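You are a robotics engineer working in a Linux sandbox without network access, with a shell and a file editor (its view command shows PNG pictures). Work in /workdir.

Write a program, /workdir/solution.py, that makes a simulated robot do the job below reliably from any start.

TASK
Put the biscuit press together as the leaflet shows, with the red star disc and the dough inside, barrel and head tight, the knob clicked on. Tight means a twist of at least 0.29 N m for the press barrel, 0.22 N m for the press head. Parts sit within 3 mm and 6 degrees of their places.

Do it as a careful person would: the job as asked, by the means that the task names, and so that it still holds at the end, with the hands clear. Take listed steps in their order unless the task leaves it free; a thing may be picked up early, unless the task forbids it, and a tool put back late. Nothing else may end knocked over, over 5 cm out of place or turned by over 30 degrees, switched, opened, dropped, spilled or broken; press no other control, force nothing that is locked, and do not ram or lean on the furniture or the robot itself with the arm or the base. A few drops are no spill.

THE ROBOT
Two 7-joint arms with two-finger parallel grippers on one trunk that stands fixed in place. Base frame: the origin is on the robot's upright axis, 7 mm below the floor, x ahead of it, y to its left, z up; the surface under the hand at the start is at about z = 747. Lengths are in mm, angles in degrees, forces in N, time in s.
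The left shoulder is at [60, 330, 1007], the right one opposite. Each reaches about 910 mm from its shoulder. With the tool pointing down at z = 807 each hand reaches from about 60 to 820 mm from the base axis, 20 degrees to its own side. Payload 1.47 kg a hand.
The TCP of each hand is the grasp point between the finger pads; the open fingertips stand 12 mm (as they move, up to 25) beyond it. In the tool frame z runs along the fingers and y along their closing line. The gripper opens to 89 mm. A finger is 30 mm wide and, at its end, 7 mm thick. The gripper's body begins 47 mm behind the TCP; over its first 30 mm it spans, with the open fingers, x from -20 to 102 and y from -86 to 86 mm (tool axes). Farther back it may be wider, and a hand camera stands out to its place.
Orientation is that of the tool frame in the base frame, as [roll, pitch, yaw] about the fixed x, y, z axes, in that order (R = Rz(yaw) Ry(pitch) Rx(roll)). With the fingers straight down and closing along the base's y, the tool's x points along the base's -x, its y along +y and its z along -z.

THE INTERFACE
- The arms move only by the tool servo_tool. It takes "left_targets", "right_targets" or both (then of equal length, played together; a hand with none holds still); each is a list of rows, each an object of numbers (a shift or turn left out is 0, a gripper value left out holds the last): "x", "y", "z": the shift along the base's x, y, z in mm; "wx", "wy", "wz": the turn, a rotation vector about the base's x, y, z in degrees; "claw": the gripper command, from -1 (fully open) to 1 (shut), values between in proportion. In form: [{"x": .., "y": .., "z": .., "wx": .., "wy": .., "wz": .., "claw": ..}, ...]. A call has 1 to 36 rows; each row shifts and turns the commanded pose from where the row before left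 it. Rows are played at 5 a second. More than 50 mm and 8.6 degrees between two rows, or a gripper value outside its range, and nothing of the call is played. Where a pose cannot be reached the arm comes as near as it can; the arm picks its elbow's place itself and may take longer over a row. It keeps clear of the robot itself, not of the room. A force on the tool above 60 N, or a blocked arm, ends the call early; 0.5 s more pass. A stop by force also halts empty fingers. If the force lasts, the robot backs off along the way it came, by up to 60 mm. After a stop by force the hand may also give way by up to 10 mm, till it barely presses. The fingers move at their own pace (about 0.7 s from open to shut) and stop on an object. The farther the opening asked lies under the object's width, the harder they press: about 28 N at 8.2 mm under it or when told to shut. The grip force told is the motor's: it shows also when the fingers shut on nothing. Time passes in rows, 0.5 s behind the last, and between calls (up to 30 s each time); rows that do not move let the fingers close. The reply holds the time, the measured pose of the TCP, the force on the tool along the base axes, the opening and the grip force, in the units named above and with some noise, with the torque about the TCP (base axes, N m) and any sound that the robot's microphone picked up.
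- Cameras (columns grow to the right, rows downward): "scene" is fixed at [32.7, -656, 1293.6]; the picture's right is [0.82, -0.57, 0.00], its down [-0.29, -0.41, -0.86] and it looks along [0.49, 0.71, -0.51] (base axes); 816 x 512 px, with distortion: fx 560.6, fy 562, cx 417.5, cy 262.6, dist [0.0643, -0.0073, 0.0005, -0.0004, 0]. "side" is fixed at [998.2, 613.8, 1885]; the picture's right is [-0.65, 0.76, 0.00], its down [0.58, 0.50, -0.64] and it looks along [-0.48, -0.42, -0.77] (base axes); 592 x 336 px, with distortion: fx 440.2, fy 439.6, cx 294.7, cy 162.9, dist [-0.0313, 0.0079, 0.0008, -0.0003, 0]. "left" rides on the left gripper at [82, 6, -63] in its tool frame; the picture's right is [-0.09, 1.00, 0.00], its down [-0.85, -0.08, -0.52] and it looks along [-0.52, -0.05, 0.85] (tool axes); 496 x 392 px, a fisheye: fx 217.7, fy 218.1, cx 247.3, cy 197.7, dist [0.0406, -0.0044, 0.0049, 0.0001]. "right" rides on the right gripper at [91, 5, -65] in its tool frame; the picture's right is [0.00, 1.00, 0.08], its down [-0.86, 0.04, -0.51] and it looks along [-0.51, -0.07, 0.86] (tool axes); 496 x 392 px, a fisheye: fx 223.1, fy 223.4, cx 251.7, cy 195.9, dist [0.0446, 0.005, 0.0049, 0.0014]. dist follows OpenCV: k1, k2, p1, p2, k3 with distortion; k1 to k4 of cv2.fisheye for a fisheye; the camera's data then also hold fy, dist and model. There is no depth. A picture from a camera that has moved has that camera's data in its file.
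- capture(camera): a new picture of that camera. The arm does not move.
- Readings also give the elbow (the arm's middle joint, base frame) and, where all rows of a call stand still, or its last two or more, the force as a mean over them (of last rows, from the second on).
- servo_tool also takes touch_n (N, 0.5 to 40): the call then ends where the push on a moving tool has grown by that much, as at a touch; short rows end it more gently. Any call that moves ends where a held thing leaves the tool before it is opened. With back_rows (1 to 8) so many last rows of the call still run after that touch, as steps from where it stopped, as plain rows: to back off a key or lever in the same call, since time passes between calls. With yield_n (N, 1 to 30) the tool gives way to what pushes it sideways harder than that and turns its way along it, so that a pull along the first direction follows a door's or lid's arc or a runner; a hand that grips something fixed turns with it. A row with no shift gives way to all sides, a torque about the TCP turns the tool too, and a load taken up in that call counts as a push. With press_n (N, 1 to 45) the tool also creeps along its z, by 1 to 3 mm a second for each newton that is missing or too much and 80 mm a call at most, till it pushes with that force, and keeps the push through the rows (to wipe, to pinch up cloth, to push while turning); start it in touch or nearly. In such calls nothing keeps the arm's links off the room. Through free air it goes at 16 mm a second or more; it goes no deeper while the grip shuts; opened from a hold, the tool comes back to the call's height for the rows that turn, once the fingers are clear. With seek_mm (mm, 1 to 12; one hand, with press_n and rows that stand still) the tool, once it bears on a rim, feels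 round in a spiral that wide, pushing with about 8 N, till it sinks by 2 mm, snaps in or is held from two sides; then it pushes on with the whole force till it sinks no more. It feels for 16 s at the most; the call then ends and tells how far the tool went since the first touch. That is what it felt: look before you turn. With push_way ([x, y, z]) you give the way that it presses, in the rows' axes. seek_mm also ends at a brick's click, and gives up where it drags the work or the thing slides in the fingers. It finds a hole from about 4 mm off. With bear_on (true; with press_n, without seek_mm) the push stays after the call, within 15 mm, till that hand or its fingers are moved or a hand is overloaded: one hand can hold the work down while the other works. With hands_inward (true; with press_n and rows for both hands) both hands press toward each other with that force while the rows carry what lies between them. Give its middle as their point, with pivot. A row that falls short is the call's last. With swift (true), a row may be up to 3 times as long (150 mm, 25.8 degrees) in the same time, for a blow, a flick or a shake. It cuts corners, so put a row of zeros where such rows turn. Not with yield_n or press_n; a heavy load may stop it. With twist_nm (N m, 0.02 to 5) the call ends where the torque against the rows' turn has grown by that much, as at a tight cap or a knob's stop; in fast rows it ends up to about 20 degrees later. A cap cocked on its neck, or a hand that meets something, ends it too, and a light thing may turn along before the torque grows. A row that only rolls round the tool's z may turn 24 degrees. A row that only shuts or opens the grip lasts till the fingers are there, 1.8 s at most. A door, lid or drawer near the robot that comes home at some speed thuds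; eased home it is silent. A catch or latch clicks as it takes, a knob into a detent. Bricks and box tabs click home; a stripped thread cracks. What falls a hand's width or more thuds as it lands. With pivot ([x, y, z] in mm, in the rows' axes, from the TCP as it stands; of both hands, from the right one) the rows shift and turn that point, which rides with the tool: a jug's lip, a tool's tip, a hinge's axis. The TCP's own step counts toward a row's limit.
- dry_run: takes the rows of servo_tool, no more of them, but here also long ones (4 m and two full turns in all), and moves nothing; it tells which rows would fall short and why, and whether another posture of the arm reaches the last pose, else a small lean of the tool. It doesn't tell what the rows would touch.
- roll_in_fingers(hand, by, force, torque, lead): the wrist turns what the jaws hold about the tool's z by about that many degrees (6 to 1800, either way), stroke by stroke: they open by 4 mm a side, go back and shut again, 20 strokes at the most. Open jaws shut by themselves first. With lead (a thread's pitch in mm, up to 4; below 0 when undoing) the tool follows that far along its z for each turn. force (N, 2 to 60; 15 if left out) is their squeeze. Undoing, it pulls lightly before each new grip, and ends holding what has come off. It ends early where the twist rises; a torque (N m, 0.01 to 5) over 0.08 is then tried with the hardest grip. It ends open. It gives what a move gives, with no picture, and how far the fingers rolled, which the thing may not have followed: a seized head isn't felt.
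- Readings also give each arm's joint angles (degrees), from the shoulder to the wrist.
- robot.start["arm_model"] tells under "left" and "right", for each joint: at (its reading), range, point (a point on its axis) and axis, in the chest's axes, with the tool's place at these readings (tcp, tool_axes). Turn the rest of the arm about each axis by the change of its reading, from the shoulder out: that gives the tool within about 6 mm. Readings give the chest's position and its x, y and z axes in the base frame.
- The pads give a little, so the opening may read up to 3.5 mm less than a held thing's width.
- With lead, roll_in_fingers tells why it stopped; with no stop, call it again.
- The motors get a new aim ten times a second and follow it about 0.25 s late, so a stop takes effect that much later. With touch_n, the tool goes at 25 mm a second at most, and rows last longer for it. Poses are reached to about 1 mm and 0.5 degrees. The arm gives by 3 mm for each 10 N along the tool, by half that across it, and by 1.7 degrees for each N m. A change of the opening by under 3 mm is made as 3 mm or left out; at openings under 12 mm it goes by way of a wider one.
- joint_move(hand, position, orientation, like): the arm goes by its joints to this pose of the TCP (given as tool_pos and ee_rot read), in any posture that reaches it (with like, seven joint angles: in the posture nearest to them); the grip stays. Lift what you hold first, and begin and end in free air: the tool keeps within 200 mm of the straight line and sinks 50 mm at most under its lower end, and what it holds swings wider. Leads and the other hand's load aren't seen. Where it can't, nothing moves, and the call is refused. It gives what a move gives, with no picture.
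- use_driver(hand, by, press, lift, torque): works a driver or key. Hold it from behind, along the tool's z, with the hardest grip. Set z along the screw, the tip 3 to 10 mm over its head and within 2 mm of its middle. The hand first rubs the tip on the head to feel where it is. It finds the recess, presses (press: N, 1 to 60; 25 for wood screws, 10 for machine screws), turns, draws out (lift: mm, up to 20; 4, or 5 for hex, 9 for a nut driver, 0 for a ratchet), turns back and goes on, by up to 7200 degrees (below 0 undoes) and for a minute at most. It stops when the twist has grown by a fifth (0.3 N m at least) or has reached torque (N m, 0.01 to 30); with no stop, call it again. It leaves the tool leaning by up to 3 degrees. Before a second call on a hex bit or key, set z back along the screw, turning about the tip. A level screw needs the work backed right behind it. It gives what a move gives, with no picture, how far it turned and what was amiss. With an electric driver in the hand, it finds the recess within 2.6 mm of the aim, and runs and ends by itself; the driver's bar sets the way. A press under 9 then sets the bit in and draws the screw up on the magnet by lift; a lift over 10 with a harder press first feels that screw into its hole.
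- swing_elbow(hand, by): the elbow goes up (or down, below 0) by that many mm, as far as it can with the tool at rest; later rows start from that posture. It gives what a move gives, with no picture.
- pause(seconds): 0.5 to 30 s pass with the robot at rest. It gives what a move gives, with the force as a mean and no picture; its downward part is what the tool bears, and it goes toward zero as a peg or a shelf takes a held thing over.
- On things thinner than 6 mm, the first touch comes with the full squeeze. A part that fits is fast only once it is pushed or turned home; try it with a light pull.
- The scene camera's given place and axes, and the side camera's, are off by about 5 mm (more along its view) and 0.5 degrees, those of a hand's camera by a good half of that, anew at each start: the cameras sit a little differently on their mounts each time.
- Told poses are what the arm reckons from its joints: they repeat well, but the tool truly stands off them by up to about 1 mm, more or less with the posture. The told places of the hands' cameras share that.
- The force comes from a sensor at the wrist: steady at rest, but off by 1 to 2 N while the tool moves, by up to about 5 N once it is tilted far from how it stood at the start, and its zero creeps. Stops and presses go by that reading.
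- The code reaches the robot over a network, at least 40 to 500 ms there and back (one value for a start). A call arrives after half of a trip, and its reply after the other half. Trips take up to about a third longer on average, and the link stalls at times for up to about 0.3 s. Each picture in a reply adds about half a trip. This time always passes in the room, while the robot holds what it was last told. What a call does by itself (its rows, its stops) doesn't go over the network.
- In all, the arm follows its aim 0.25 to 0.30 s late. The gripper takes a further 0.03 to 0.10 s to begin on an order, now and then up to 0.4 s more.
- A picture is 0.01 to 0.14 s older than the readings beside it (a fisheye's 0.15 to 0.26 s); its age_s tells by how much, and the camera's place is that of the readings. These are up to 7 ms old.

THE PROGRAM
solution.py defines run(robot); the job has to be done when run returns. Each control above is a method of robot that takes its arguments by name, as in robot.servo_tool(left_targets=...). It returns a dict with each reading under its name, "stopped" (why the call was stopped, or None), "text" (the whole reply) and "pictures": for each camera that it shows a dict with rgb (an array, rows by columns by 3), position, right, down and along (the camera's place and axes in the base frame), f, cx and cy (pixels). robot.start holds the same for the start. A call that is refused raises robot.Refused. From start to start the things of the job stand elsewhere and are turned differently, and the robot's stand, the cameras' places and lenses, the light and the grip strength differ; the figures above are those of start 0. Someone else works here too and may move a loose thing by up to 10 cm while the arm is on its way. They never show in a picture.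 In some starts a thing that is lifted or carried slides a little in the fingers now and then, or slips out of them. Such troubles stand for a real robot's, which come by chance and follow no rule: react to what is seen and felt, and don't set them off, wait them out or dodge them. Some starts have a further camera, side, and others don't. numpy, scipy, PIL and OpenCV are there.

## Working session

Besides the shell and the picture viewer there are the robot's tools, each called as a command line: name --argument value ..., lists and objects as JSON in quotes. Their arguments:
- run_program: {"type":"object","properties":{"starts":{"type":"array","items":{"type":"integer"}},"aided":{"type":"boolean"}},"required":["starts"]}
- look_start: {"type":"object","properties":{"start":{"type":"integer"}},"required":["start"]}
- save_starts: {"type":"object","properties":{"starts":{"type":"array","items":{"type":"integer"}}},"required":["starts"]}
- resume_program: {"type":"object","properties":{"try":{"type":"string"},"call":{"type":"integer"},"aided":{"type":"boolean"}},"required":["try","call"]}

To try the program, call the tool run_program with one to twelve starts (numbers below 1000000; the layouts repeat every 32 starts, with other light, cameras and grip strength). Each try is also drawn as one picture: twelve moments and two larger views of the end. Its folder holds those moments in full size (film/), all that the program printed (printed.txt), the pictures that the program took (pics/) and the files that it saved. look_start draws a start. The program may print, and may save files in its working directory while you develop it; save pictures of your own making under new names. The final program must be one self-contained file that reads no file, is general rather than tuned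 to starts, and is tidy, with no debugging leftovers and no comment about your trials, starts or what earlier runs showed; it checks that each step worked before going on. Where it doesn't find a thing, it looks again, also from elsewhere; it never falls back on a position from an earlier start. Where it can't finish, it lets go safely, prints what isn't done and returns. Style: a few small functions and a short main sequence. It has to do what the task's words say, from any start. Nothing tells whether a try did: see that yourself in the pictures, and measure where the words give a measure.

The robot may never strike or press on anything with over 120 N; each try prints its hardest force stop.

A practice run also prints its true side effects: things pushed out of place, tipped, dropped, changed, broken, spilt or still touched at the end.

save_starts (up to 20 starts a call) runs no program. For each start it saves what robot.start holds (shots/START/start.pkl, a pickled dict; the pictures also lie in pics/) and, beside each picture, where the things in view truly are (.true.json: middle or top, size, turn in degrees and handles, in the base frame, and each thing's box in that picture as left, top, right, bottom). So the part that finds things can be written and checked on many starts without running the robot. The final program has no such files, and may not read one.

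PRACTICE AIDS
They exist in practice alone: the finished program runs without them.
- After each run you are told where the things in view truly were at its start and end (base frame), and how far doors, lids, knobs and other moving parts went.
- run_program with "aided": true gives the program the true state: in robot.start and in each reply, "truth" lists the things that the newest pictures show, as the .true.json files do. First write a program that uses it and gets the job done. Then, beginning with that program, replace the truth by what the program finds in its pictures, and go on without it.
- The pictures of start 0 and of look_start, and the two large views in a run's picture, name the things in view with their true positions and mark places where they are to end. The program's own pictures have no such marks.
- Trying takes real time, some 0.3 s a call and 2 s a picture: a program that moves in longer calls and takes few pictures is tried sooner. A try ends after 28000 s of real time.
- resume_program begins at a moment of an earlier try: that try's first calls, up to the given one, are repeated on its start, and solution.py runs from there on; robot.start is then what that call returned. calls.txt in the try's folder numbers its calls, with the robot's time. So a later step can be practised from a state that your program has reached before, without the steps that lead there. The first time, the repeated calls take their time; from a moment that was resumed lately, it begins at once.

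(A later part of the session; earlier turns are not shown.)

run_program --starts '[101,103,104,105,107,109,111,112,114,119]' --aided true

```text
start 101: the program ran to its end; ended at 1035 s after 699 calls; force stops 0; side effects: none; picture: runs/065_start101/film.png
truly, at the start (base frame, mm): press foot ring middle [402.0, 42.0, 754.0], turned -135.0 degrees; star disc middle [455.0, 481.0, 772.0], turned 71.0 degrees; sealing ring middle [521.0, 412.0, 770.0], turned 69.0 degrees; dough log middle [547.0, 532.0, 784.0], turned 130.0 degrees; plunger middle [596.0, -117.0, 793.0], turned 41.0 degrees; stop collar middle [400.0, -269.0, 764.0], turned 106.0 degrees; press barrel middle [574.0, 252.0, 764.0], turned -169.0 degrees; press head middle [338.0, -314.0, 765.0], turned 17.0 degrees; plunger knob middle [492.0, -282.0, 771.0], turned -88.0 degrees; diamond disc middle [435.0, 428.0, 772.0], turned -109.0 degrees; plunger stand middle [457.0, -237.0, 753.0], turned -79.0 degrees; disc stand middle [537.0, 454.0, 755.0], turned -109.0 degrees; flower disc middle [472.0, 537.0, 772.0], turned -109.0 degrees; biscuit press leaflet middle [790.0, 27.0, 873.0], turned -93.0 degrees
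truly, at the end (base frame, mm): press foot ring middle [407.0, 34.0, 754.0], turned -150.0 degrees; star disc middle [407.0, 33.0, 754.0], turned 38.0 degrees; sealing ring middle [407.0, 34.0, 757.0], turned 46.0 degrees; dough log middle [407.0, 34.0, 783.0], turned 131.0 degrees; plunger middle [407.0, 34.0, 862.0], turned 42.0 degrees; stop collar middle [407.0, 34.0, 877.0], turned 106.0 degrees; press barrel middle [407.0, 34.0, 811.0], turned -63.0 degrees; press head middle [407.0, 34.0, 860.0], turned -94.0 degrees; plunger knob middle [407.0, 34.0, 918.0], turned -87.0 degrees; diamond disc middle [435.0, 428.0, 772.0], turned -109.0 degrees; flower disc middle [472.0, 537.0, 772.0], turned -109.0 degrees; plunger stand middle [457.0, -237.0, 753.0], turned -79.0 degrees; disc stand middle [537.0, 454.0, 755.0], turned -109.0 degrees
The barrel took a twist of 0.51 N m.
The head took a twist of 0.42 N m.
The press is put together.

start 103: the program ran to its end; ended at 1175 s after 697 calls; force stops 0; side effects: none; picture: runs/065_start103/film.png
truly, at the start (base frame, mm): press foot ring middle [566.0, -28.0, 757.0], turned -1.0 degrees; star disc middle [405.0, 265.0, 775.0], turned -112.0 degrees; sealing ring middle [484.0, 212.0, 774.0], turned 97.0 degrees; dough log middle [527.0, 124.0, 770.0], turned 60.0 degrees; plunger middle [293.0, -232.0, 794.0], turned -93.0 degrees; stop collar middle [482.0, -250.0, 767.0], turned 78.0 degrees; press barrel middle [602.0, 375.0, 775.0], turned 33.0 degrees; press head middle [317.0, -431.0, 753.0], turned -119.0 degrees; plunger knob middle [538.0, -274.0, 773.0], turned -111.0 degrees; diamond disc middle [396.0, 210.0, 775.0], turned -94.0 degrees; plunger stand middle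 [449.0, -291.0, 756.0], turned -83.0 degrees; disc stand middle [488.0, 261.0, 759.0], turned -94.0 degrees; flower disc middle [404.0, 323.0, 775.0], turned -94.0 degrees; biscuit press leaflet middle [762.0, -166.0, 877.0], turned -88.0 degrees
truly, at the end (base frame, mm): press foot ring middle [436.0, 1.0, 757.0], turned -6.0 degrees; star disc middle [436.0, 0.0, 757.0], turned -118.0 degrees; sealing ring middle [437.0, 1.0, 760.0], turned 77.0 degrees; dough log middle [436.0, 1.0, 784.0], turned 64.0 degrees; plunger middle [437.0, 1.0, 859.0], turned -94.0 degrees; stop collar middle [437.0, 1.0, 874.0], turned 62.0 degrees; press barrel middle [436.0, 1.0, 811.0], turned 166.0 degrees; press head middle [436.0, 1.0, 858.0], turned -3.0 degrees; plunger knob middle [437.0, 1.0, 912.0], turned -111.0 degrees; flower disc middle [404.0, 323.0, 775.0], turned -94.0 degrees; plunger stand middle [449.0, -291.0, 756.0], turned -83.0 degrees; diamond disc middle [396.0, 210.0, 775.0], turned -94.0 degrees; disc stand middle [488.0, 261.0, 759.0], turned -94.0 degrees
The barrel took a twist of 0.48 N m.
put the dough in: it was not where it had been
The head took a twist of 0.34 N m.
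The press is put together.

start 104: the program ran to its end; ended at 1401 s after 774 calls; force stops 0; side effects: press barrel on the floor; picture: runs/065_start104/film.png
truly, at the start (base frame, mm): press foot ring middle [500.0, -90.0, 762.0], turned 153.0 degrees; star disc middle [542.0, 228.0, 778.0], turned -94.0 degrees; sealing ring middle [633.0, 186.0, 777.0], turned -85.0 degrees; dough log middle [477.0, 168.0, 775.0], turned 126.0 degrees; plunger middle [476.0, -303.0, 814.0], turned 51.0 degrees; stop collar middle [581.0, -348.0, 771.0], turned 95.0 degrees; press barrel middle [746.0, 218.0, 785.0], turned 143.0 degrees; press head middle [473.0, -361.0, 772.0], turned 70.0 degrees; plunger knob middle [569.0, -515.0, 762.0], turned 78.0 degrees; diamond disc middle [550.0, 168.0, 778.0], turned -85.0 degrees; plunger stand middle [577.0, -310.0, 761.0], turned -106.0 degrees; flower disc middle [538.0, 286.0, 778.0], turned -85.0 degrees; disc stand middle [633.0, 236.0, 762.0], turned -85.0 degrees
truly, at the end (base frame, mm): press foot ring middle [549.0, -4.0, 762.0], turned 152.0 degrees; star disc middle [549.0, -4.0, 761.0], turned -110.0 degrees; sealing ring middle [548.0, -3.0, 764.0], turned -99.0 degrees; dough log middle [477.0, 168.0, 775.0], turned 126.0 degrees; plunger middle [476.0, -303.0, 814.0], turned 51.0 degrees; stop collar middle [581.0, -348.0, 771.0], turned 95.0 degrees; press barrel middle [396.0, 347.0, 31.0], turned -176.0 degrees; press head middle [473.0, -361.0, 772.0], turned 70.0 degrees; plunger knob middle [569.0, -515.0, 762.0], turned 78.0 degrees; flower disc middle [538.0, 286.0, 778.0], turned -85.0 degrees; plunger stand middle [577.0, -310.0, 761.0], turned -106.0 degrees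; diamond disc middle [550.0, 168.0, 778.0], turned -85.0 degrees; disc stand middle [633.0, 236.0, 762.0], turned -85.0 degrees
set the barrel on: its other end has to go down
set the barrel on: it was not where it had been
set the barrel on: it was not where it had been
set the barrel on: it was not where it had been
set the barrel on: it was not where it had been
set the barrel on: it was not where it had been
set the barrel on: it was not where it had been
set the barrel on: it was not where it had been
Stopped, as 8 attempts failed. Not done: set the barrel on, screw the barrel tight, put the dough in, put the plunger in, set the head on, screw the head tight, put the collar on, hold the rod, set the knob on, click the knob on, check the press.

start 105: the program ran to its end; ended at 1171 s after 675 calls; force stops 0; side effects: none; picture: runs/065_start105/film.png
truly, at the start (base frame, mm): press foot ring middle [587.0, 116.0, 745.0], turned 115.0 degrees; star disc middle [407.0, 443.0, 762.0], turned -72.0 degrees; sealing ring middle [503.0, 421.0, 761.0], turned -71.0 degrees; dough log middle [630.0, 336.0, 758.0], turned 58.0 degrees; plunger middle [502.0, -108.0, 797.0], turned -117.0 degrees; stop collar middle [667.0, -70.0, 739.0], turned -71.0 degrees; press barrel middle [408.0, 255.0, 754.0], turned -7.0 degrees; press head middle [452.0, -330.0, 740.0], turned 15.0 degrees; plunger knob middle [377.0, -147.0, 746.0], turned -173.0 degrees; diamond disc middle [421.0, 387.0, 762.0], turned -74.0 degrees; disc stand middle [489.0, 468.0, 746.0], turned -74.0 degrees; plunger stand middle [572.0, -158.0, 744.0], turned -126.0 degrees; flower disc middle [387.0, 499.0, 762.0], turned -74.0 degrees; biscuit press leaflet middle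 [812.0, 160.0, 865.0], turned -89.0 degrees
truly, at the end (base frame, mm): press foot ring middle [482.0, 38.0, 745.0], turned 121.0 degrees; star disc middle [482.0, 38.0, 745.0], turned -75.0 degrees; sealing ring middle [482.0, 38.0, 748.0], turned -82.0 degrees; dough log middle [482.0, 38.0, 772.0], turned 60.0 degrees; plunger middle [482.0, 39.0, 848.0], turned -116.0 degrees; stop collar middle [482.0, 39.0, 863.0], turned -41.0 degrees; press barrel middle [482.0, 38.0, 799.0], turned 48.0 degrees; press head middle [482.0, 38.0, 847.0], turned -12.0 degrees; plunger knob middle [482.0, 39.0, 902.0], turned 158.0 degrees; diamond disc middle [421.0, 387.0, 762.0], turned -74.0 degrees; flower disc middle [387.0, 499.0, 762.0], turned -74.0 degrees; disc stand middle [489.0, 468.0, 746.0], turned -74.0 degrees; plunger stand middle [572.0, -158.0, 744.0], turned -126.0 degrees
The barrel took a twist of 0.47 N m.
The head took a twist of 0.52 N m.
The press is put together.

start 107: the program ran to its end; ended at 1058 s after 680 calls; force stops 0; side effects: none; picture: runs/065_start107/film.png
truly, at the start (base frame, mm): press foot ring middle [342.0, -27.0, 746.0], turned 71.0 degrees; star disc middle [315.0, 400.0, 763.0], turned -99.0 degrees; sealing ring middle [397.0, 353.0, 761.0], turned 70.0 degrees; dough log middle [578.0, 268.0, 759.0], turned -55.0 degrees; plunger middle [382.0, -267.0, 798.0], turned 26.0 degrees; stop collar middle [467.0, -93.0, 740.0], turned -103.0 degrees; press barrel middle [390.0, 481.0, 770.0], turned -97.0 degrees; press head middle [440.0, -304.0, 756.0], turned -138.0 degrees; plunger knob middle [377.0, -174.0, 761.0], turned 112.0 degrees; diamond disc middle [315.0, 341.0, 763.0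], turned -87.0 degrees; disc stand middle [396.0, 405.0, 747.0], turned -87.0 degrees; flower disc middle [307.0, 460.0, 763.0], turned -87.0 degrees; plunger stand middle [478.0, -221.0, 745.0], turned -90.0 degrees; biscuit press leaflet middle [748.0, 191.0, 865.0], turned -79.0 degrees
truly, at the end (base frame, mm): press foot ring middle [342.0, -34.0, 746.0], turned 76.0 degrees; star disc middle [341.0, -35.0, 745.0], turned -106.0 degrees; sealing ring middle [341.0, -35.0, 748.0], turned 60.0 degrees; dough log middle [340.0, -35.0, 773.0], turned -48.0 degrees; plunger middle [342.0, -35.0, 850.0], turned 25.0 degrees; stop collar middle [342.0, -34.0, 865.0], turned -90.0 degrees; press barrel middle [342.0, -34.0, 801.0], turned 64.0 degrees; press head middle [342.0, -34.0, 849.0], turned -103.0 degrees; plunger knob middle [342.0, -35.0, 905.0], turned 112.0 degrees; diamond disc middle [315.0, 341.0, 763.0], turned -87.0 degrees; flower disc middle [307.0, 460.0, 763.0], turned -87.0 degrees; disc stand middle [396.0, 405.0, 747.0], turned -87.0 degrees; plunger stand middle [478.0, -221.0, 745.0], turned -90.0 degrees
The barrel took a twist of 0.72 N m.
put the dough in: it was not where it had been
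The head took a twist of 0.47 N m.
The press is put together.

start 109: the program ran to its end; ended at 1218 s after 740 calls; force stops 0; side effects: none; picture: runs/065_start109/film.png
truly, at the start (base frame, mm): press foot ring middle [655.0, 36.0, 763.0], turned -149.0 degrees; star disc middle [505.0, 389.0, 779.0], turned -116.0 degrees; sealing ring middle [524.0, 298.0, 778.0], turned -137.0 degrees; dough log middle [598.0, 376.0, 791.0], turned 73.0 degrees; plunger middle [527.0, -400.0, 800.0], turned -60.0 degrees; stop collar middle [466.0, -236.0, 772.0], turned -179.0 degrees; press barrel middle [716.0, 388.0, 772.0], turned -57.0 degrees; press head middle [670.0, -145.0, 758.0], turned -82.0 degrees; plunger knob middle [590.0, -287.0, 778.0], turned -139.0 degrees; diamond disc middle [461.0, 351.0, 779.0], turned -137.0 degrees; disc stand middle [564.0, 329.0, 763.0], turned -137.0 degrees; plunger stand middle [569.0, -281.0, 762.0], turned -95.0 degrees; flower disc middle [549.0, 432.0, 779.0], turned -137.0 degrees
truly, at the end (base frame, mm): press foot ring middle [510.0, 0.0, 763.0], turned 165.0 degrees; star disc middle [510.0, 0.0, 762.0], turned -89.0 degrees; sealing ring middle [509.0, 0.0, 765.0], turned -125.0 degrees; dough log middle [509.0, -1.0, 790.0], turned 64.0 degrees; plunger middle [510.0, 0.0, 867.0], turned -61.0 degrees; stop collar middle [511.0, 0.0, 882.0], turned 90.0 degrees; press barrel middle [510.0, 0.0, 818.0], turned 117.0 degrees; press head middle [510.0, 0.0, 866.0], turned -48.0 degrees; plunger knob middle [510.0, 0.0, 922.0], turned -140.0 degrees; diamond disc middle [461.0, 351.0, 779.0], turned -137.0 degrees; flower disc middle [549.0, 432.0, 779.0], turned -137.0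 degrees; disc stand middle [564.0, 329.0, 763.0], turned -137.0 degrees; plunger stand middle [569.0, -281.0, 762.0], turned -95.0 degrees
set the barrel on: its other end has to go down
The barrel took a twist of 0.52 N m.
The head took a twist of 0.36 N m.
put the collar on: the fingers did not get round it
The press is put together.

start 111: the program ran to its end; ended at 1069 s after 713 calls; force stops 0; side effects: none; picture: runs/065_start111/film.png
truly, at the start (base frame, mm): press foot ring middle [604.0, 54.0, 753.0], turned 41.0 degrees; star disc middle [354.0, 466.0, 768.0], turned -74.0 degrees; sealing ring middle [435.0, 409.0, 767.0], turned 85.0 degrees; dough log middle [318.0, 424.0, 780.0], turned 108.0 degrees; plunger middle [488.0, -24.0, 790.0], turned 1.0 degrees; stop collar middle [581.0, -85.0, 762.0], turned -172.0 degrees; press barrel middle [426.0, 329.0, 769.0], turned -152.0 degrees; press head middle [614.0, -194.0, 763.0], turned -100.0 degrees; plunger knob middle [419.0, -224.0, 768.0], turned 128.0 degrees; plunger stand middle [502.0, -143.0, 752.0], turned -87.0 degrees; diamond disc middle [355.0, 407.0, 768.0], turned -94.0 degrees; disc stand middle [446.0, 460.0, 753.0], turned -94.0 degrees; flower disc middle [363.0, 525.0, 768.0], turned -94.0 degrees; biscuit press leaflet middle [764.0, 300.0, 872.0], turned -89.0 degrees
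truly, at the end (base frame, mm): press foot ring middle [436.0, 33.0, 753.0], turned 31.0 degrees; star disc middle [436.0, 33.0, 752.0], turned -82.0 degrees; sealing ring middle [436.0, 33.0, 755.0], turned 51.0 degrees; dough log middle [437.0, 33.0, 780.0], turned 108.0 degrees; plunger middle [437.0, 34.0, 856.0], turned 0.0 degrees; stop collar middle [437.0, 33.0, 871.0], turned -171.0 degrees; press barrel middle [436.0, 33.0, 807.0], turned -32.0 degrees; press head middle [436.0, 33.0, 855.0], turned 158.0 degrees; plunger knob middle [437.0, 34.0, 910.0], turned 128.0 degrees; diamond disc middle [355.0, 407.0, 768.0], turned -94.0 degrees; flower disc middle [363.0, 525.0, 768.0], turned -94.0 degrees; disc stand middle [446.0, 460.0, 753.0], turned -94.0 degrees; plunger stand middle [502.0, -143.0, 752.0], turned -87.0 degrees
The barrel took a twist of 0.45 N m.
The head took a twist of 0.36 N m.
The press is put together.

start 112: the program ran to its end; ended at 1139 s after 739 calls; force stops 0; side effects: none; picture: runs/065_start112/film.png
truly, at the start (base frame, mm): press foot ring middle [661.0, -105.0, 760.0], turned 41.0 degrees; star disc middle [511.0, 109.0, 778.0], turned -70.0 degrees; sealing ring middle [606.0, 98.0, 776.0], turned 116.0 degrees; dough log middle [676.0, 322.0, 773.0], turned -48.0 degrees; plunger middle [414.0, -403.0, 814.0], turned 84.0 degrees; stop collar middle [522.0, -302.0, 755.0], turned 90.0 degrees; press barrel middle [733.0, 216.0, 779.0], turned 21.0 degrees; press head middle [683.0, -349.0, 765.0], turned -164.0 degrees; plunger knob middle [523.0, -416.0, 776.0], turned 4.0 degrees; flower disc middle [492.0, 161.0, 778.0], turned -67.0 degrees; diamond disc middle [535.0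, 58.0, 778.0], turned -67.0 degrees; disc stand middle [592.0, 142.0, 762.0], turned -67.0 degrees; plunger stand middle [542.0, -424.0, 759.0], turned -102.0 degrees
truly, at the end (base frame, mm): press foot ring middle [505.0, -64.0, 760.0], turned 76.0 degrees; star disc middle [505.0, -64.0, 760.0], turned -110.0 degrees; sealing ring middle [505.0, -64.0, 763.0], turned 91.0 degrees; dough log middle [505.0, -65.0, 788.0], turned -164.0 degrees; plunger middle [505.0, -64.0, 866.0], turned 84.0 degrees; stop collar middle [505.0, -65.0, 881.0], turned 115.0 degrees; press barrel middle [505.0, -64.0, 816.0], turned 109.0 degrees; press head middle [505.0, -64.0, 864.0], turned -57.0 degrees; plunger knob middle [505.0, -64.0, 921.0], turned 4.0 degrees; plunger stand middle [542.0, -424.0, 759.0], turned -102.0 degrees; flower disc middle [492.0, 161.0, 778.0], turned -67.0 degrees
stand the foot ring up: it was not in its place
The barrel took a twist of 0.44 N m.
The head took a twist of 0.37 N m.
The press is put together.

start 114: the program ran to its end; ended at 1392 s after 782 calls; force stops 0; side effects: none; picture: runs/065_start114/film.png
truly, at the start (base frame, mm): press foot ring middle [611.0, -12.0, 748.0], turned 61.0 degrees; star disc middle [503.0, 320.0, 765.0], turned -102.0 degrees; sealing ring middle [594.0, 287.0, 764.0], turned -59.0 degrees; dough log middle [676.0, 424.0, 776.0], turned -28.0 degrees; plunger middle [406.0, -285.0, 785.0], turned 106.0 degrees; stop collar middle [659.0, -280.0, 757.0], turned -30.0 degrees; press barrel middle [597.0, 397.0, 772.0], turned -103.0 degrees; press head middle [453.0, -164.0, 752.0], turned 16.0 degrees; plunger knob middle [479.0, -397.0, 748.0], turned -173.0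 degrees; diamond disc middle [515.0, 266.0, 765.0], turned -79.0 degrees; flower disc middle [494.0, 375.0, 765.0], turned -79.0 degrees; plunger stand middle [566.0, -280.0, 747.0], turned -102.0 degrees; disc stand middle [589.0, 337.0, 749.0], turned -79.0 degrees
truly, at the end (base frame, mm): press foot ring middle [515.0, 5.0, 748.0], turned 91.0 degrees; star disc middle [515.0, 4.0, 747.0], turned -109.0 degrees; sealing ring middle [514.0, 4.0, 750.0], turned -77.0 degrees; dough log middle [515.0, 5.0, 775.0], turned 150.0 degrees; plunger middle [514.0, 4.0, 851.0], turned 106.0 degrees; stop collar middle [515.0, 5.0, 866.0], turned -32.0 degrees; press barrel middle [515.0, 5.0, 802.0], turned 152.0 degrees; press head middle [515.0, 5.0, 850.0], turned 106.0 degrees; plunger knob middle [514.0, 4.0, 905.0], turned -142.0 degrees; flower disc middle [494.0, 375.0, 765.0], turned -79.0 degrees; diamond disc middle [515.0, 266.0, 765.0], turned -79.0 degrees; disc stand middle [589.0, 337.0, 749.0], turned -79.0 degrees; plunger stand middle [566.0, -280.0, 747.0], turned -102.0 degrees
The barrel took a twist of 0.44 N m.
the dough: it slipped from the fingers
put the dough in: it was not in its place
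put the dough in: it shifted in the fingers
look at the dough: it hung in the barrel's mouth
look at the dough: it hung in the barrel's mouth
look at the dough: it hung in the barrel's mouth
The head took a twist of 0.34 N m.
The press is put together.

start 119: the program ran to its end; ended at 1449 s after 876 calls; force stops 0; side effects: none; picture: runs/065_start119/film.png
truly, at the start (base frame, mm): press foot ring middle [443.0, -198.0, 762.0], turned 174.0 degrees; star disc middle [408.0, 221.0, 778.0], turned -96.0 degrees; sealing ring middle [485.0, 179.0, 777.0], turned -83.0 degrees; dough log middle [682.0, 201.0, 765.0], turned 96.0 degrees; plunger middle [628.0, -354.0, 801.0], turned -28.0 degrees; stop collar middle [452.0, -341.0, 772.0], turned -112.0 degrees; press barrel middle [570.0, 304.0, 786.0], turned -17.0 degrees; press head middle [564.0, -530.0, 771.0], turned 74.0 degrees; plunger knob middle [328.0, -273.0, 762.0], turned -134.0 degrees; diamond disc middle [413.0, 162.0, 778.0], turned -85.0 degrees; disc stand middle [492.0, 226.0, 762.0], turned -85.0 degrees; flower disc middle [404.0, 278.0, 778.0], turned -85.0 degrees; plunger stand middle [454.0, -419.0, 761.0], turned -109.0 degrees; biscuit press leaflet middle [773.0, -79.0, 881.0], turned -88.0 degrees
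truly, at the end (base frame, mm): press foot ring middle [434.0, -6.0, 762.0], turned 158.0 degrees; star disc middle [435.0, -6.0, 761.0], turned -129.0 degrees; sealing ring middle [434.0, -7.0, 765.0], turned -83.0 degrees; dough log middle [434.0, -7.0, 790.0], turned 97.0 degrees; plunger middle [434.0, -7.0, 870.0], turned -11.0 degrees; stop collar middle [434.0, -6.0, 886.0], turned -112.0 degrees; press barrel middle [434.0, -6.0, 819.0], turned -38.0 degrees; press head middle [434.0, -6.0, 869.0], turned 77.0 degrees; plunger knob middle [434.0, -7.0, 927.0], turned -164.0 degrees; flower disc middle [404.0, 278.0, 778.0], turned -86.0 degrees; plunger stand middle [454.0, -419.0, 761.0], turned -109.0 degrees; diamond disc middle [413.0, 162.0, 778.0], turned -86.0 degrees; disc stand middle [492.0, 227.0, 762.0], turned -86.0 degrees
set the barrel on: its other end has to go down
The barrel took a twist of 0.44 N m.
the head: it slipped from the fingers
set the head on: it was not in its place
The head took a twist of 0.34 N m.
The press is put together.
```

```bash
cd /workdir && ls && wc -l src/*.py && cat src/a_geometry.py src/c_scene.py
```

```text
data
dev
pics
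runs
shots
solution.py
src
src_v1
start0
v
  272 src/a_geometry.py
  273 src/b_vision.py
  117 src/c_scene.py
  240 src/d_arm.py
  531 src/e_steps.py
 1433 total
"""Puts the biscuit press together with two arms.

The hand cameras calibrate themselves on the table top and find each part by its
outline. Grasps are chosen by their clearance. The left hand steadies the press
while the right one screws, and holds the rod while the knob is clicked on.
Lengths are in mm and angles in degrees.
"""
from collections import namedtuple
from copy import copy
from itertools import combinations, islice, product

import cv2
import numpy as np
from scipy.ndimage import maximum_filter1d
from scipy.optimize import least_squares
from scipy.spatial.transform import Rotation

UP = np.array([0.0, 0.0, 1.0])
LEVEL = np.diag([1.0, 1.0, 0.0])
SIDES = {"left": 1, "right": -1}
STILL = {"z": 0}
RANDOM = np.random.default_rng(0)

# A thing's middle and axis; a hand's TCP and its axes as columns.
Pose = namedtuple("Pose", "at axis")
Tool = namedtuple("Tool", "at axes")
# A way to set a hand, with its openings on the way there and on the thing.
Option = namedtuple("Option", "cost tool openings")


class Setback(Exception):
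    """Something went wrong that a new attempt may mend."""


class Slipped(Setback):
    """The held part has left the fingers."""


class Unfinished(Exception):
    """A step that could not be done."""


# ---------------------------------------------------------------- geometry

def length(v):
    return np.linalg.norm(v, axis=-1)


def unit(v):
    return v / (length(v)[..., None] + 1e-9)


def turn(axis, degrees):
    return cv2.Rodrigues(np.radians(degrees) * np.asarray(axis, float))[0]


def heading(azimuth, tilt=90):
    """The direction that is tilted from the vertical toward an azimuth."""
    a, t = np.broadcast_arrays(np.radians(azimuth), np.radians(tilt))
    return np.stack([np.cos(a) * np.sin(t), np.sin(a) * np.sin(t), np.cos(t)], -1)


def azimuth_of(v):
    return np.degrees(np.arctan2(v[1], v[0]))


def angle(a, b):
    return np.degrees(np.arccos(np.clip(a @ b, -1, 1)))


def hand_axes(azimuth, lean=0):
    """Fingers down with the camera toward azimuth; lean lowers the camera's side."""
    return turn(UP, azimuth) @ turn([0, 1, 0], lean) @ np.diag([1.0, -1.0, -1.0])


def hand_azimuth(axes):
    """How far a hand is turned about the vertical, whichever way it leans."""
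    return azimuth_of([axes[0, 0] - axes[1, 1], axes[1, 0] + axes[0, 1]])


def between(start, end):
    """The rotation vector that takes one set of axes to another."""
    return Rotation.from_matrix(end @ start.T).as_rotvec(True)


def shifted(tool, x=0, y=0, z=0):
    """The hand's pose moved along its own axes."""
    return Tool(tool.at + tool.axes @ [x, y, z], tool.axes)


def in_hand(tool, pose, ends=1):
    """A gripped part's pose in the tool frame; of two like ends, the one nearer the hand is its top."""
    at, axis = np.array([pose.at - tool.at, pose.axis]) @ tool.axes * [1, 0, 1]
    return Pose(at, unit(-axis if ends == 2 and axis[2] > 0 else axis))


def in_room(tool, held):
    return Pose(tool.at + tool.axes @ held.at, tool.axes @ held.axis)


def can_stand(held):
    return angle(held.axis, -UP) < 70


def holding(held, at, azimuth, tilt=0):
    """The hand's pose in which its load is upright, or tilted that far, with its middle at a point."""
    lean = np.degrees(np.arctan2(-held.axis[0], -held.axis[2]))
    axes = hand_axes(azimuth, lean - np.copysign(tilt, lean))
    return Tool(at - axes @ held.at, axes)


def grid(xs, ys, zs):
    return np.stack(np.meshgrid(xs, ys, zs, indexing="ij"), -1).reshape(-1, 3).astype(float)


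def fingertip(opening):
    """How far the fingertips stand beyond the TCP."""
    return np.sqrt(55 ** 2 - ((opening - 18) / 2) ** 2) - 29.8


def hand_boxes(opening):
    """The hand as boxes in the tool frame: [box, axis, (low, high)]."""
    tip, pad = fingertip(opening), opening / 2
    finger = np.array([[-15, 15, pad, pad + 7, tip - 10, tip],
                       [-15, 15, pad, pad + 13, tip - 45, tip - 10],
                       [-18, 18, pad + 3, pad + 50, -100, tip - 47]])
    other = finger[:, [0, 1, 3, 2, 4, 5]] * [1, 1, -1, -1, 1, 1]
    body = [[-22, 30, -52, 52, -80, -47], [-37, 37, -52, 52, -150, -80],
            [-56, -35, -16, 16, -115, -80], [-48, 48, -48, 48, -290, -150],
            [30, 100, -18, 18, -95, -62], [100, 112, -18, 18, -95, -76]]
    return np.r_[finger, other, body].reshape(-1, 3, 2)


def corners(boxes):
    return np.array([list(product(*box)) for box in boxes])


# ------------------------------------------------------------------ shapes

class Round:
    """A part made of drums (radius, bottom, top) along its axis.

    Further rims are (radius, height, facing): they show from the side that is
    tilted so far from the axis, outward. Edges are rows of point, tangent and
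    the normals of the two faces that meet there.
    """

    def __init__(self, height, drums, rims=(), bevel=0.0, clear=False):
        self.nominal, self.bevel, self.clear = (height, drums, rims), bevel, clear
        self.squash = 1.0
        self.resize(1.0)

    def resize(self, scale):
        height, drums, rims = self.nominal
        self.drums = (np.array(drums) - [0, height / 2, height / 2]) * scale
        self.rims = [(r * scale, (z - height / 2) * scale, facing, facing) for r, z, facing in rims]
        for r, bottom, top in self.drums:
            self.rims += [(r - self.bevel, bottom + self.bevel, 180, 0 if self.clear else 90),
                          (r - self.bevel, top - self.bevel, 0, 180 if self.clear else 90)]
        self.radius, self.height = self.drums[:, 0].max(), height * scale

    def frames(self, axes, toward_eye=(0.6, 0.7, -0.4)):
        across = unit(np.cross(axes, toward_eye))
        return np.stack([np.cross(across, axes), across, axes], -2)

    def edges(self, spacing, eye_distance):
        rows = []
        for r, z, first, second in self.rims:
            around = np.linspace(0, 360, max(8, int(6.3 * r / spacing)), endpoint=False)
            rows.append(np.stack([heading(around) * r + UP * z, heading(around + 90),
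                                  heading(around, first), heading(around, second)], 1))
        for r, bottom, top in self.drums:
            flank = r / np.sqrt(max(1 - (r / eye_distance) ** 2, 0.7))
            heights = np.linspace(bottom, top, int((top - bottom - 4) / spacing + 2.5))[1:-1]
            rows += [[[[0, side * flank, z], UP, [1, 0, 0], [1, 0, 0]]]
                     for z in heights for side in (-1, 1)]
        return np.concatenate(rows) * [1, self.squash, 1]

    def surface(self, pose):
        points = [heading(np.linspace(0, 360, int(r) + 4, endpoint=False)) * r * share + UP * z
                  for r, bottom, top in self.drums
                  for z in np.linspace(bottom, top, int((top - bottom) / 7) + 2)
                  for share in ((1, 0.5) if z == top else (1,))]
        return pose.at + np.concatenate(points) @ self.frames(pose.axis)


class Stack(Round):
    """Round shapes on one axis, each given with the height of its middle."""

    def __init__(self, layers):
        self.squash = 1.0
        self.drums = np.concatenate([shape.drums + [0, height, height] for shape, height in layers])
        self.rims = [(r, z + height, *facings) for shape, height in layers for r, z, *facings in shape.rims]


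class Panel:
    """A rectangle with a level width, which is its axis, that rises at a slope."""

    def __init__(self, width, depth, slope):
        self.width, self.rise = width, heading(0, 90 - slope) * depth

    def frames(self, axes, toward_eye=None):
        return np.stack([np.cross(axes, UP), axes, np.broadcast_to(UP, axes.shape)], -2)

    def edges(self, spacing, eye_distance):
        wide = np.array([0, self.width, 0])
        return np.array([[a * side + b * step, unit(b), UP, UP]
                         for a, b in ((wide, self.rise), (self.rise, wide)) for side in (-0.5, 0.5)
                         for step in np.linspace(-0.47, 0.47, int(length(b) / spacing / 4))])

    def surface(self, pose):
        steps = grid(np.linspace(-0.5, 0.5, 40), np.linspace(-0.5, 0.5, int(self.width / 7)), [0])
        return pose.at + (steps[:, :1] * self.rise + steps * [0, self.width, 0]) @ self.frames(pose.axis)


# hand: who fetches the part.  seat: its bottom's height in the finished press.
# entry: how far it has to sink past the top of what takes it before it is let go.
# width, grips: where the jaws take it, as (lean of the hand against its axis, distance
# under its top, fingertips beyond that point), best first.  ends: 2 if they look alike.
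# rests: (tilt, height of its middle) of the ways it can lie besides standing.
# tint: bounds of log(red / green), log(green / blue) and log(blue / blue around it),
# on the ring mark (radius, height over its middle).
Part = namedtuple("Part", "name hand shape seat entry width grips ends rests tint mark")
ANY = (-9, 9)
GREY, RED = ((-0.2, 0.15), (-0.2, 0.15)), ((0.5, 9), ANY, ANY)
FOOT = Part("foot ring", None, Round(26.8, [(28, 0, 26.8)], [(22.8, 26.8, 0), (15.5, 10.5, -25), (23, 0, 180), (15.5, 8, 195)]),
            seat=0, entry=0, width=55, grips=((0, 9, 10), (0, 5, 5), (40, 8, 1)), ends=1,
            rests=((180, 13.4), (90, 28)), tint=GREY + ((-9, 0.1),), mark=(20, 0))
DISC = Part("star disc", "left", Round(3, [(22.5, 0, 3)]),
            seat=11, entry=-12, width=45, grips=((0, 1.5, 3.5), (0, 1.5, 1)), ends=2,
            rests=((0, 15.5),), tint=RED, mark=(19.5, 1))
SEAL = Part("sealing ring", "left", Round(4, [(22.5, 0.6, 3.4)], [(18.3, 2, 0)]),
            seat=14, entry=-12, width=45, grips=((0, 2, 4), (0, 2, 1.5)), ends=2,
            rests=((0, 14),), tint=((-9, -0.14), (-9, -0.1), ANY), mark=(20.5, 1))
BARREL = Part("barrel", "left", Round(101.5, [(22.5, 0, 101.5)], [(22.5, 7.5, 90), (22.5, 94, 90)], clear=True),
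              seat=18, entry=1.1, width=45, grips=((50, 28, 8), (60, 28, 8), (40, 28, 4), (60, 45, 5), (0, 10, 10)),
              ends=2, rests=((90, 22.5),), tint=((-0.2, 0.05), (-0.2, 0.05), (-0.1, 9)), mark=(8, 0))
DOUGH = Part("dough", "left", Round(53, [(17.3, 3, 50)], [(14.3, 0, 180), (14.3, 53, 0)]),
             seat=14, entry=10, width=35, grips=((0, 8, 10), (50, 21, 4), (60, 21, 4), (25, 10, 8)), ends=2,
             rests=((90, 17.5),), tint=((0, 0.25), (0.2, 0.9), ANY), mark=(6, 18))
PLUNGER = Part("plunger", "right", Round(102.5, [(19.1, 0, 11), (4.3, 11, 102.5)], bevel=0.2),
               seat=67, entry=12, width=8.6, grips=((0, 9, 10), (60, 52, 1), (25, 12, 8), (60, 52, -2)), ends=1,
               rests=((99, 12.3),), tint=GREY + ((0, 9),), mark=(12, -44))
HEAD = Part("head", "right", Round(17.3, [(27.6, 0, 17.3)], [(4.6, 17, 0), (4.6, 13, 180)] * 3 + [(22.8, 0, 180)]),
            seat=107.5, entry=40, width=55, grips=((0, 8, 5), (0, 6, 3), (40, 8, 2)), ends=1,
            rests=((25, 19), (180, 8.7), (90, 27.6)), tint=GREY + (ANY,), mark=(16, 8))
COLLAR = Part("collar", "right", Round(15.3, [(10.8, 0, 15.3)], [(4.6, 15.3, 0)], bevel=0.2),
              seat=125, entry=20, width=21, grips=((0, 7, 4), (0, 5, 3), (55, 8, -1)), ends=2,
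              rests=((90, 10.8),), tint=GREY + ((-9, -0.2),), mark=(4, 0))
KNOB = Part("knob", "right", Round(28, [(18.9, 13, 24)], [(9.7, 0, 125)] + [(4.4, 0, 180)] * 3),
            seat=159.5, entry=3.5, width=38, grips=((0, 7, 8), (15, 7, 6), (30, 7, 4)), ends=1,
            rests=((59, 15.8), (180, 14), (80, 22)), tint=RED, mark=(8, 7))
INNER = DISC, SEAL, DOUGH
OVERTURNED_GRIPS = (125, 21, 12), (140, 22, 14)

# The upper ends of the plunger and the barrel, by which they are told in the press.
ROD = PLUNGER._replace(shape=Round(24, [(4.3, 0, 24)], bevel=0.4), seat=145.5)
TUBE = BARREL._replace(shape=Round(70, [(22.5, 0, 70)], [(22.5, 62.5, 90)]), seat=49.5)

# The most telling parts are looked for first.
PARTS = DISC, KNOB, SEAL, DOUGH, FOOT, HEAD, COLLAR, PLUNGER, BARREL
ROUGH_TABLE, BOARD_HEIGHT, LEAFLET_HEIGHT = 747, 15, 136.5
BOARDS = [Panel(183 * scale, 260 * scale, 0) for scale in (0.965, 1, 1.035)]
LEAFLET = Panel(420, 297, 60)
SEEN = 0.35
PROBES = np.r_[[UP * 0], heading(np.arange(0, 360, 60)) * 1.4, heading(np.arange(30, 390, 45)) * 2.7]

# The left hand's poses for a survey: x, y, height, the camera's azimuth and a lean about y.
SURVEY = ((450, 370, 240, 90, 0), (500, 130, 240, 90, 0), (540, 280, 240, 0, 0), (500, 130, 240, -90, 0),
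          (450, 420, 240, -90, 0), (640, 380, 320, -90, -25), (600, 130, 320, -60, -30), (620, 280, 320, 90, -15))


# ------------------------------------------------------------------- scene

class Scene:
    """What the cameras have shown: the table, the fixtures, the loose parts and the press."""

    def __init__(self, views):
        own = {hand: [view for view in views if view.hand == hand] for hand in SIDES}
        self.table, self.errors = calibrate(views, ROUGH_TABLE)
        self.whites = {hand: colour_cast(self.area(420, 800, -500, 500), own[hand]) for hand in SIDES}
        self.adjust(views)
        self.leaflet = find_panel([LEAFLET], self.area(600, 980, -350, 400, LEAFLET_HEIGHT),
                                  np.arange(65, 116, 2.5), views)[1]
        boards = [find_panel(BOARDS, self.area(320, 750, 60, 560, BOARD_HEIGHT) * [1, side, 1],
                             np.arange(30, 151, 4), own[hand]) for hand, side in SIDES.items()]
        self.boards = [pose for _, pose in boards]
        self.loose, self.built, self.spares, self.press = {}, [], [], None
        self.ends = {part: part.ends for part in PARTS}  # 1 once it is known which end goes down
        self.missed = {part: [] for part in PARTS}  # where a closer look did not show it
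        self.lift = {BARREL.name: 6, HEAD.name: 7}  # how far parts stand over their seats for now
        for part in PARTS:
            self.search(part, own.get(part.hand, views))
        self.resize(max(np.arange(0.94, 1.06, 0.01), key=lambda scale: self.agreement(scale, views)))
        self.fixtures = [panel.surface(pose) for panel, pose in boards + [(LEAFLET, self.leaflet)]]
        self.fixtures += self.rack()

    def area(self, near, far, right, left, height=0, step=10):
        return grid(np.arange(near, far, step), np.arange(right, left, step), [self.table + height])

    def adjust(self, views):
        for view in views:
            view.correct(self.errors[view.hand], self.whites[view.hand])
        return views

    def resize(self, scale):
        self.scale = scale
        for part in PARTS + (ROD, TUBE):
            part.shape.resize(scale)

    def agreement(self, scale, views):
        self.resize(scale)
        return sum(refine(part.shape, pose, views, 0.7, 1, 4, 60)[1][0] for part, pose in self.loose.items())

    def rack(self):
        """The other two discs, and the bars under the discs and the sealing ring."""
        row, disc, seal = self.boards[0].axis, self.loose[DISC].at, self.loose[SEAL].at
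        self.spares = [disc - row * 58, disc + row * 58]
        bar = np.outer(np.arange(-30, 31, 3), row) - UP * 4
        return [DISC.shape.surface(Pose(at, UP)) for at in self.spares] + [disc + bar, seal + bar]

    def search(self, part, views):
        """Looks for a part on all free places of the table and the boards, and tells how well it was seen."""
        places = self.area(230, 880, self.boards[1].at[1] - 300, self.boards[0].at[1] + 300, step=6)
        local = (places - self.leaflet.at) @ LEAFLET.frames(self.leaflet.axis).T
        places = places[(local[:, 0] < -75) | (abs(local[:, 1]) > LEAFLET.width / 2)]
        taken = [pose.at for other, pose in self.loose.items() if other is not part] + self.spares
        for at in taken + [self.press] * bool(self.built and part not in INNER):
            places = places[length((places - at)[:, :2]) > 25]
        on_boards = [places[(abs((places - board.at) @ BOARDS[0].frames(board.axis).T) < [110, 150, 30]).all(1)]
                     + UP * BOARD_HEIGHT for board in self.boards]
        score, (at, axis) = search(part, np.concatenate([places] + on_boards), views, self.missed[part])
        reverse = part is BARREL and part in self.loose and axis @ self.loose[part].axis < 0
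        self.loose[part] = Pose(at, -axis if reverse else axis)
        return score

    def locate(self, views, trust):
        """How well and where the pictures show the press; its last place has a head start of trust."""
        shown = [ROD if part is PLUNGER else part for part in self.built if part not in INNER]
        outline = Stack([(part.shape, self.seat(part).at[2] - self.table) for part in shown])
        steps = np.arange(-114, 115, 3)
        poses = every_pose(self.press + grid(steps, steps, [0]), [UP])
        poses, _ = peaks(poses, support(outline, poses, views, 5, 1) + trust * (length(poses.at - self.press) < 5), 6, 5)
        poses, scores = refine(outline, poses, views, 1.5 * LEVEL, 0, 7, 60)
        best = np.argmax(scores + trust * (length(poses.at - self.press) < 12))
        return scores[best], poses.at[best]

    def seat(self, part):
        """A part's pose in the press."""
        bottom = part.seat * self.scale + self.lift.get(part.name, 0)
        return Pose(self.press + UP * (bottom + part.shape.height / 2), UP)

    def top(self, part):
        return self.seat(part).at + UP * part.shape.height / 2

    def obstacles(self, *ignored):
        things = list(self.loose.items()) + [(part, self.seat(part)) for part in self.built]
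        return self.fixtures + [part.shape.surface(pose) for part, pose in things if part not in ignored]

    def is_free(self, place, radius, *ignored):
        return all(length((points - place)[:, :2]).min() > radius for points in self.obstacles(*ignored))

    def gaps(self, tool, boxes, obstacles):
        """The hand's distances from the table, from the unseen room at the side and from each obstacle."""
        hull = tool.at + corners(boxes) @ tool.axes.T
        gaps = [hull[..., 2].min() - self.table, self.boards[0].at[1] + 280 - hull[..., 1].max()]
        for points in obstacles:
            local = (points - tool.at) @ tool.axes
            local = local[((local > boxes.min((0, 2)) - 30) & (local < boxes.max((0, 2)) + 30)).all(1), None]
            gaps.append(np.maximum(boxes[..., 0] - local, local - boxes[..., 1]).max(2).min(initial=30))
        return np.array(gaps)

    def rises(self, arm, tools):
        """How far each of some poses must be raised for the hand and its load to pass freely."""
        obstacles, boxes = self.obstacles(), arm.boxes()
        return [next((rise for rise in range(0, 200, 10) if self.gaps(arm.raised(tool, rise), boxes, obstacles).min() > 18),
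                     200) for tool in tools]

    def choose(self, arm, options, *ignored, margin=-1):
        """The roomiest of some options that the arm can reach, if any."""
        obstacles, ranked = self.obstacles(*ignored), []
        for option in options:
            gaps = self.gaps(option.tool, np.concatenate(list(map(hand_boxes, option.openings))), obstacles) - margin
            if gaps.min() > 0:
                ranked.append(option._replace(cost=option.cost + arm.strain(option.tool) + 10 * np.exp(-gaps / 2.5).sum()))
        ranked.sort(key=lambda option: option.cost)
        return next((option for option in ranked if arm.posture(option.tool) is not None), None)
```

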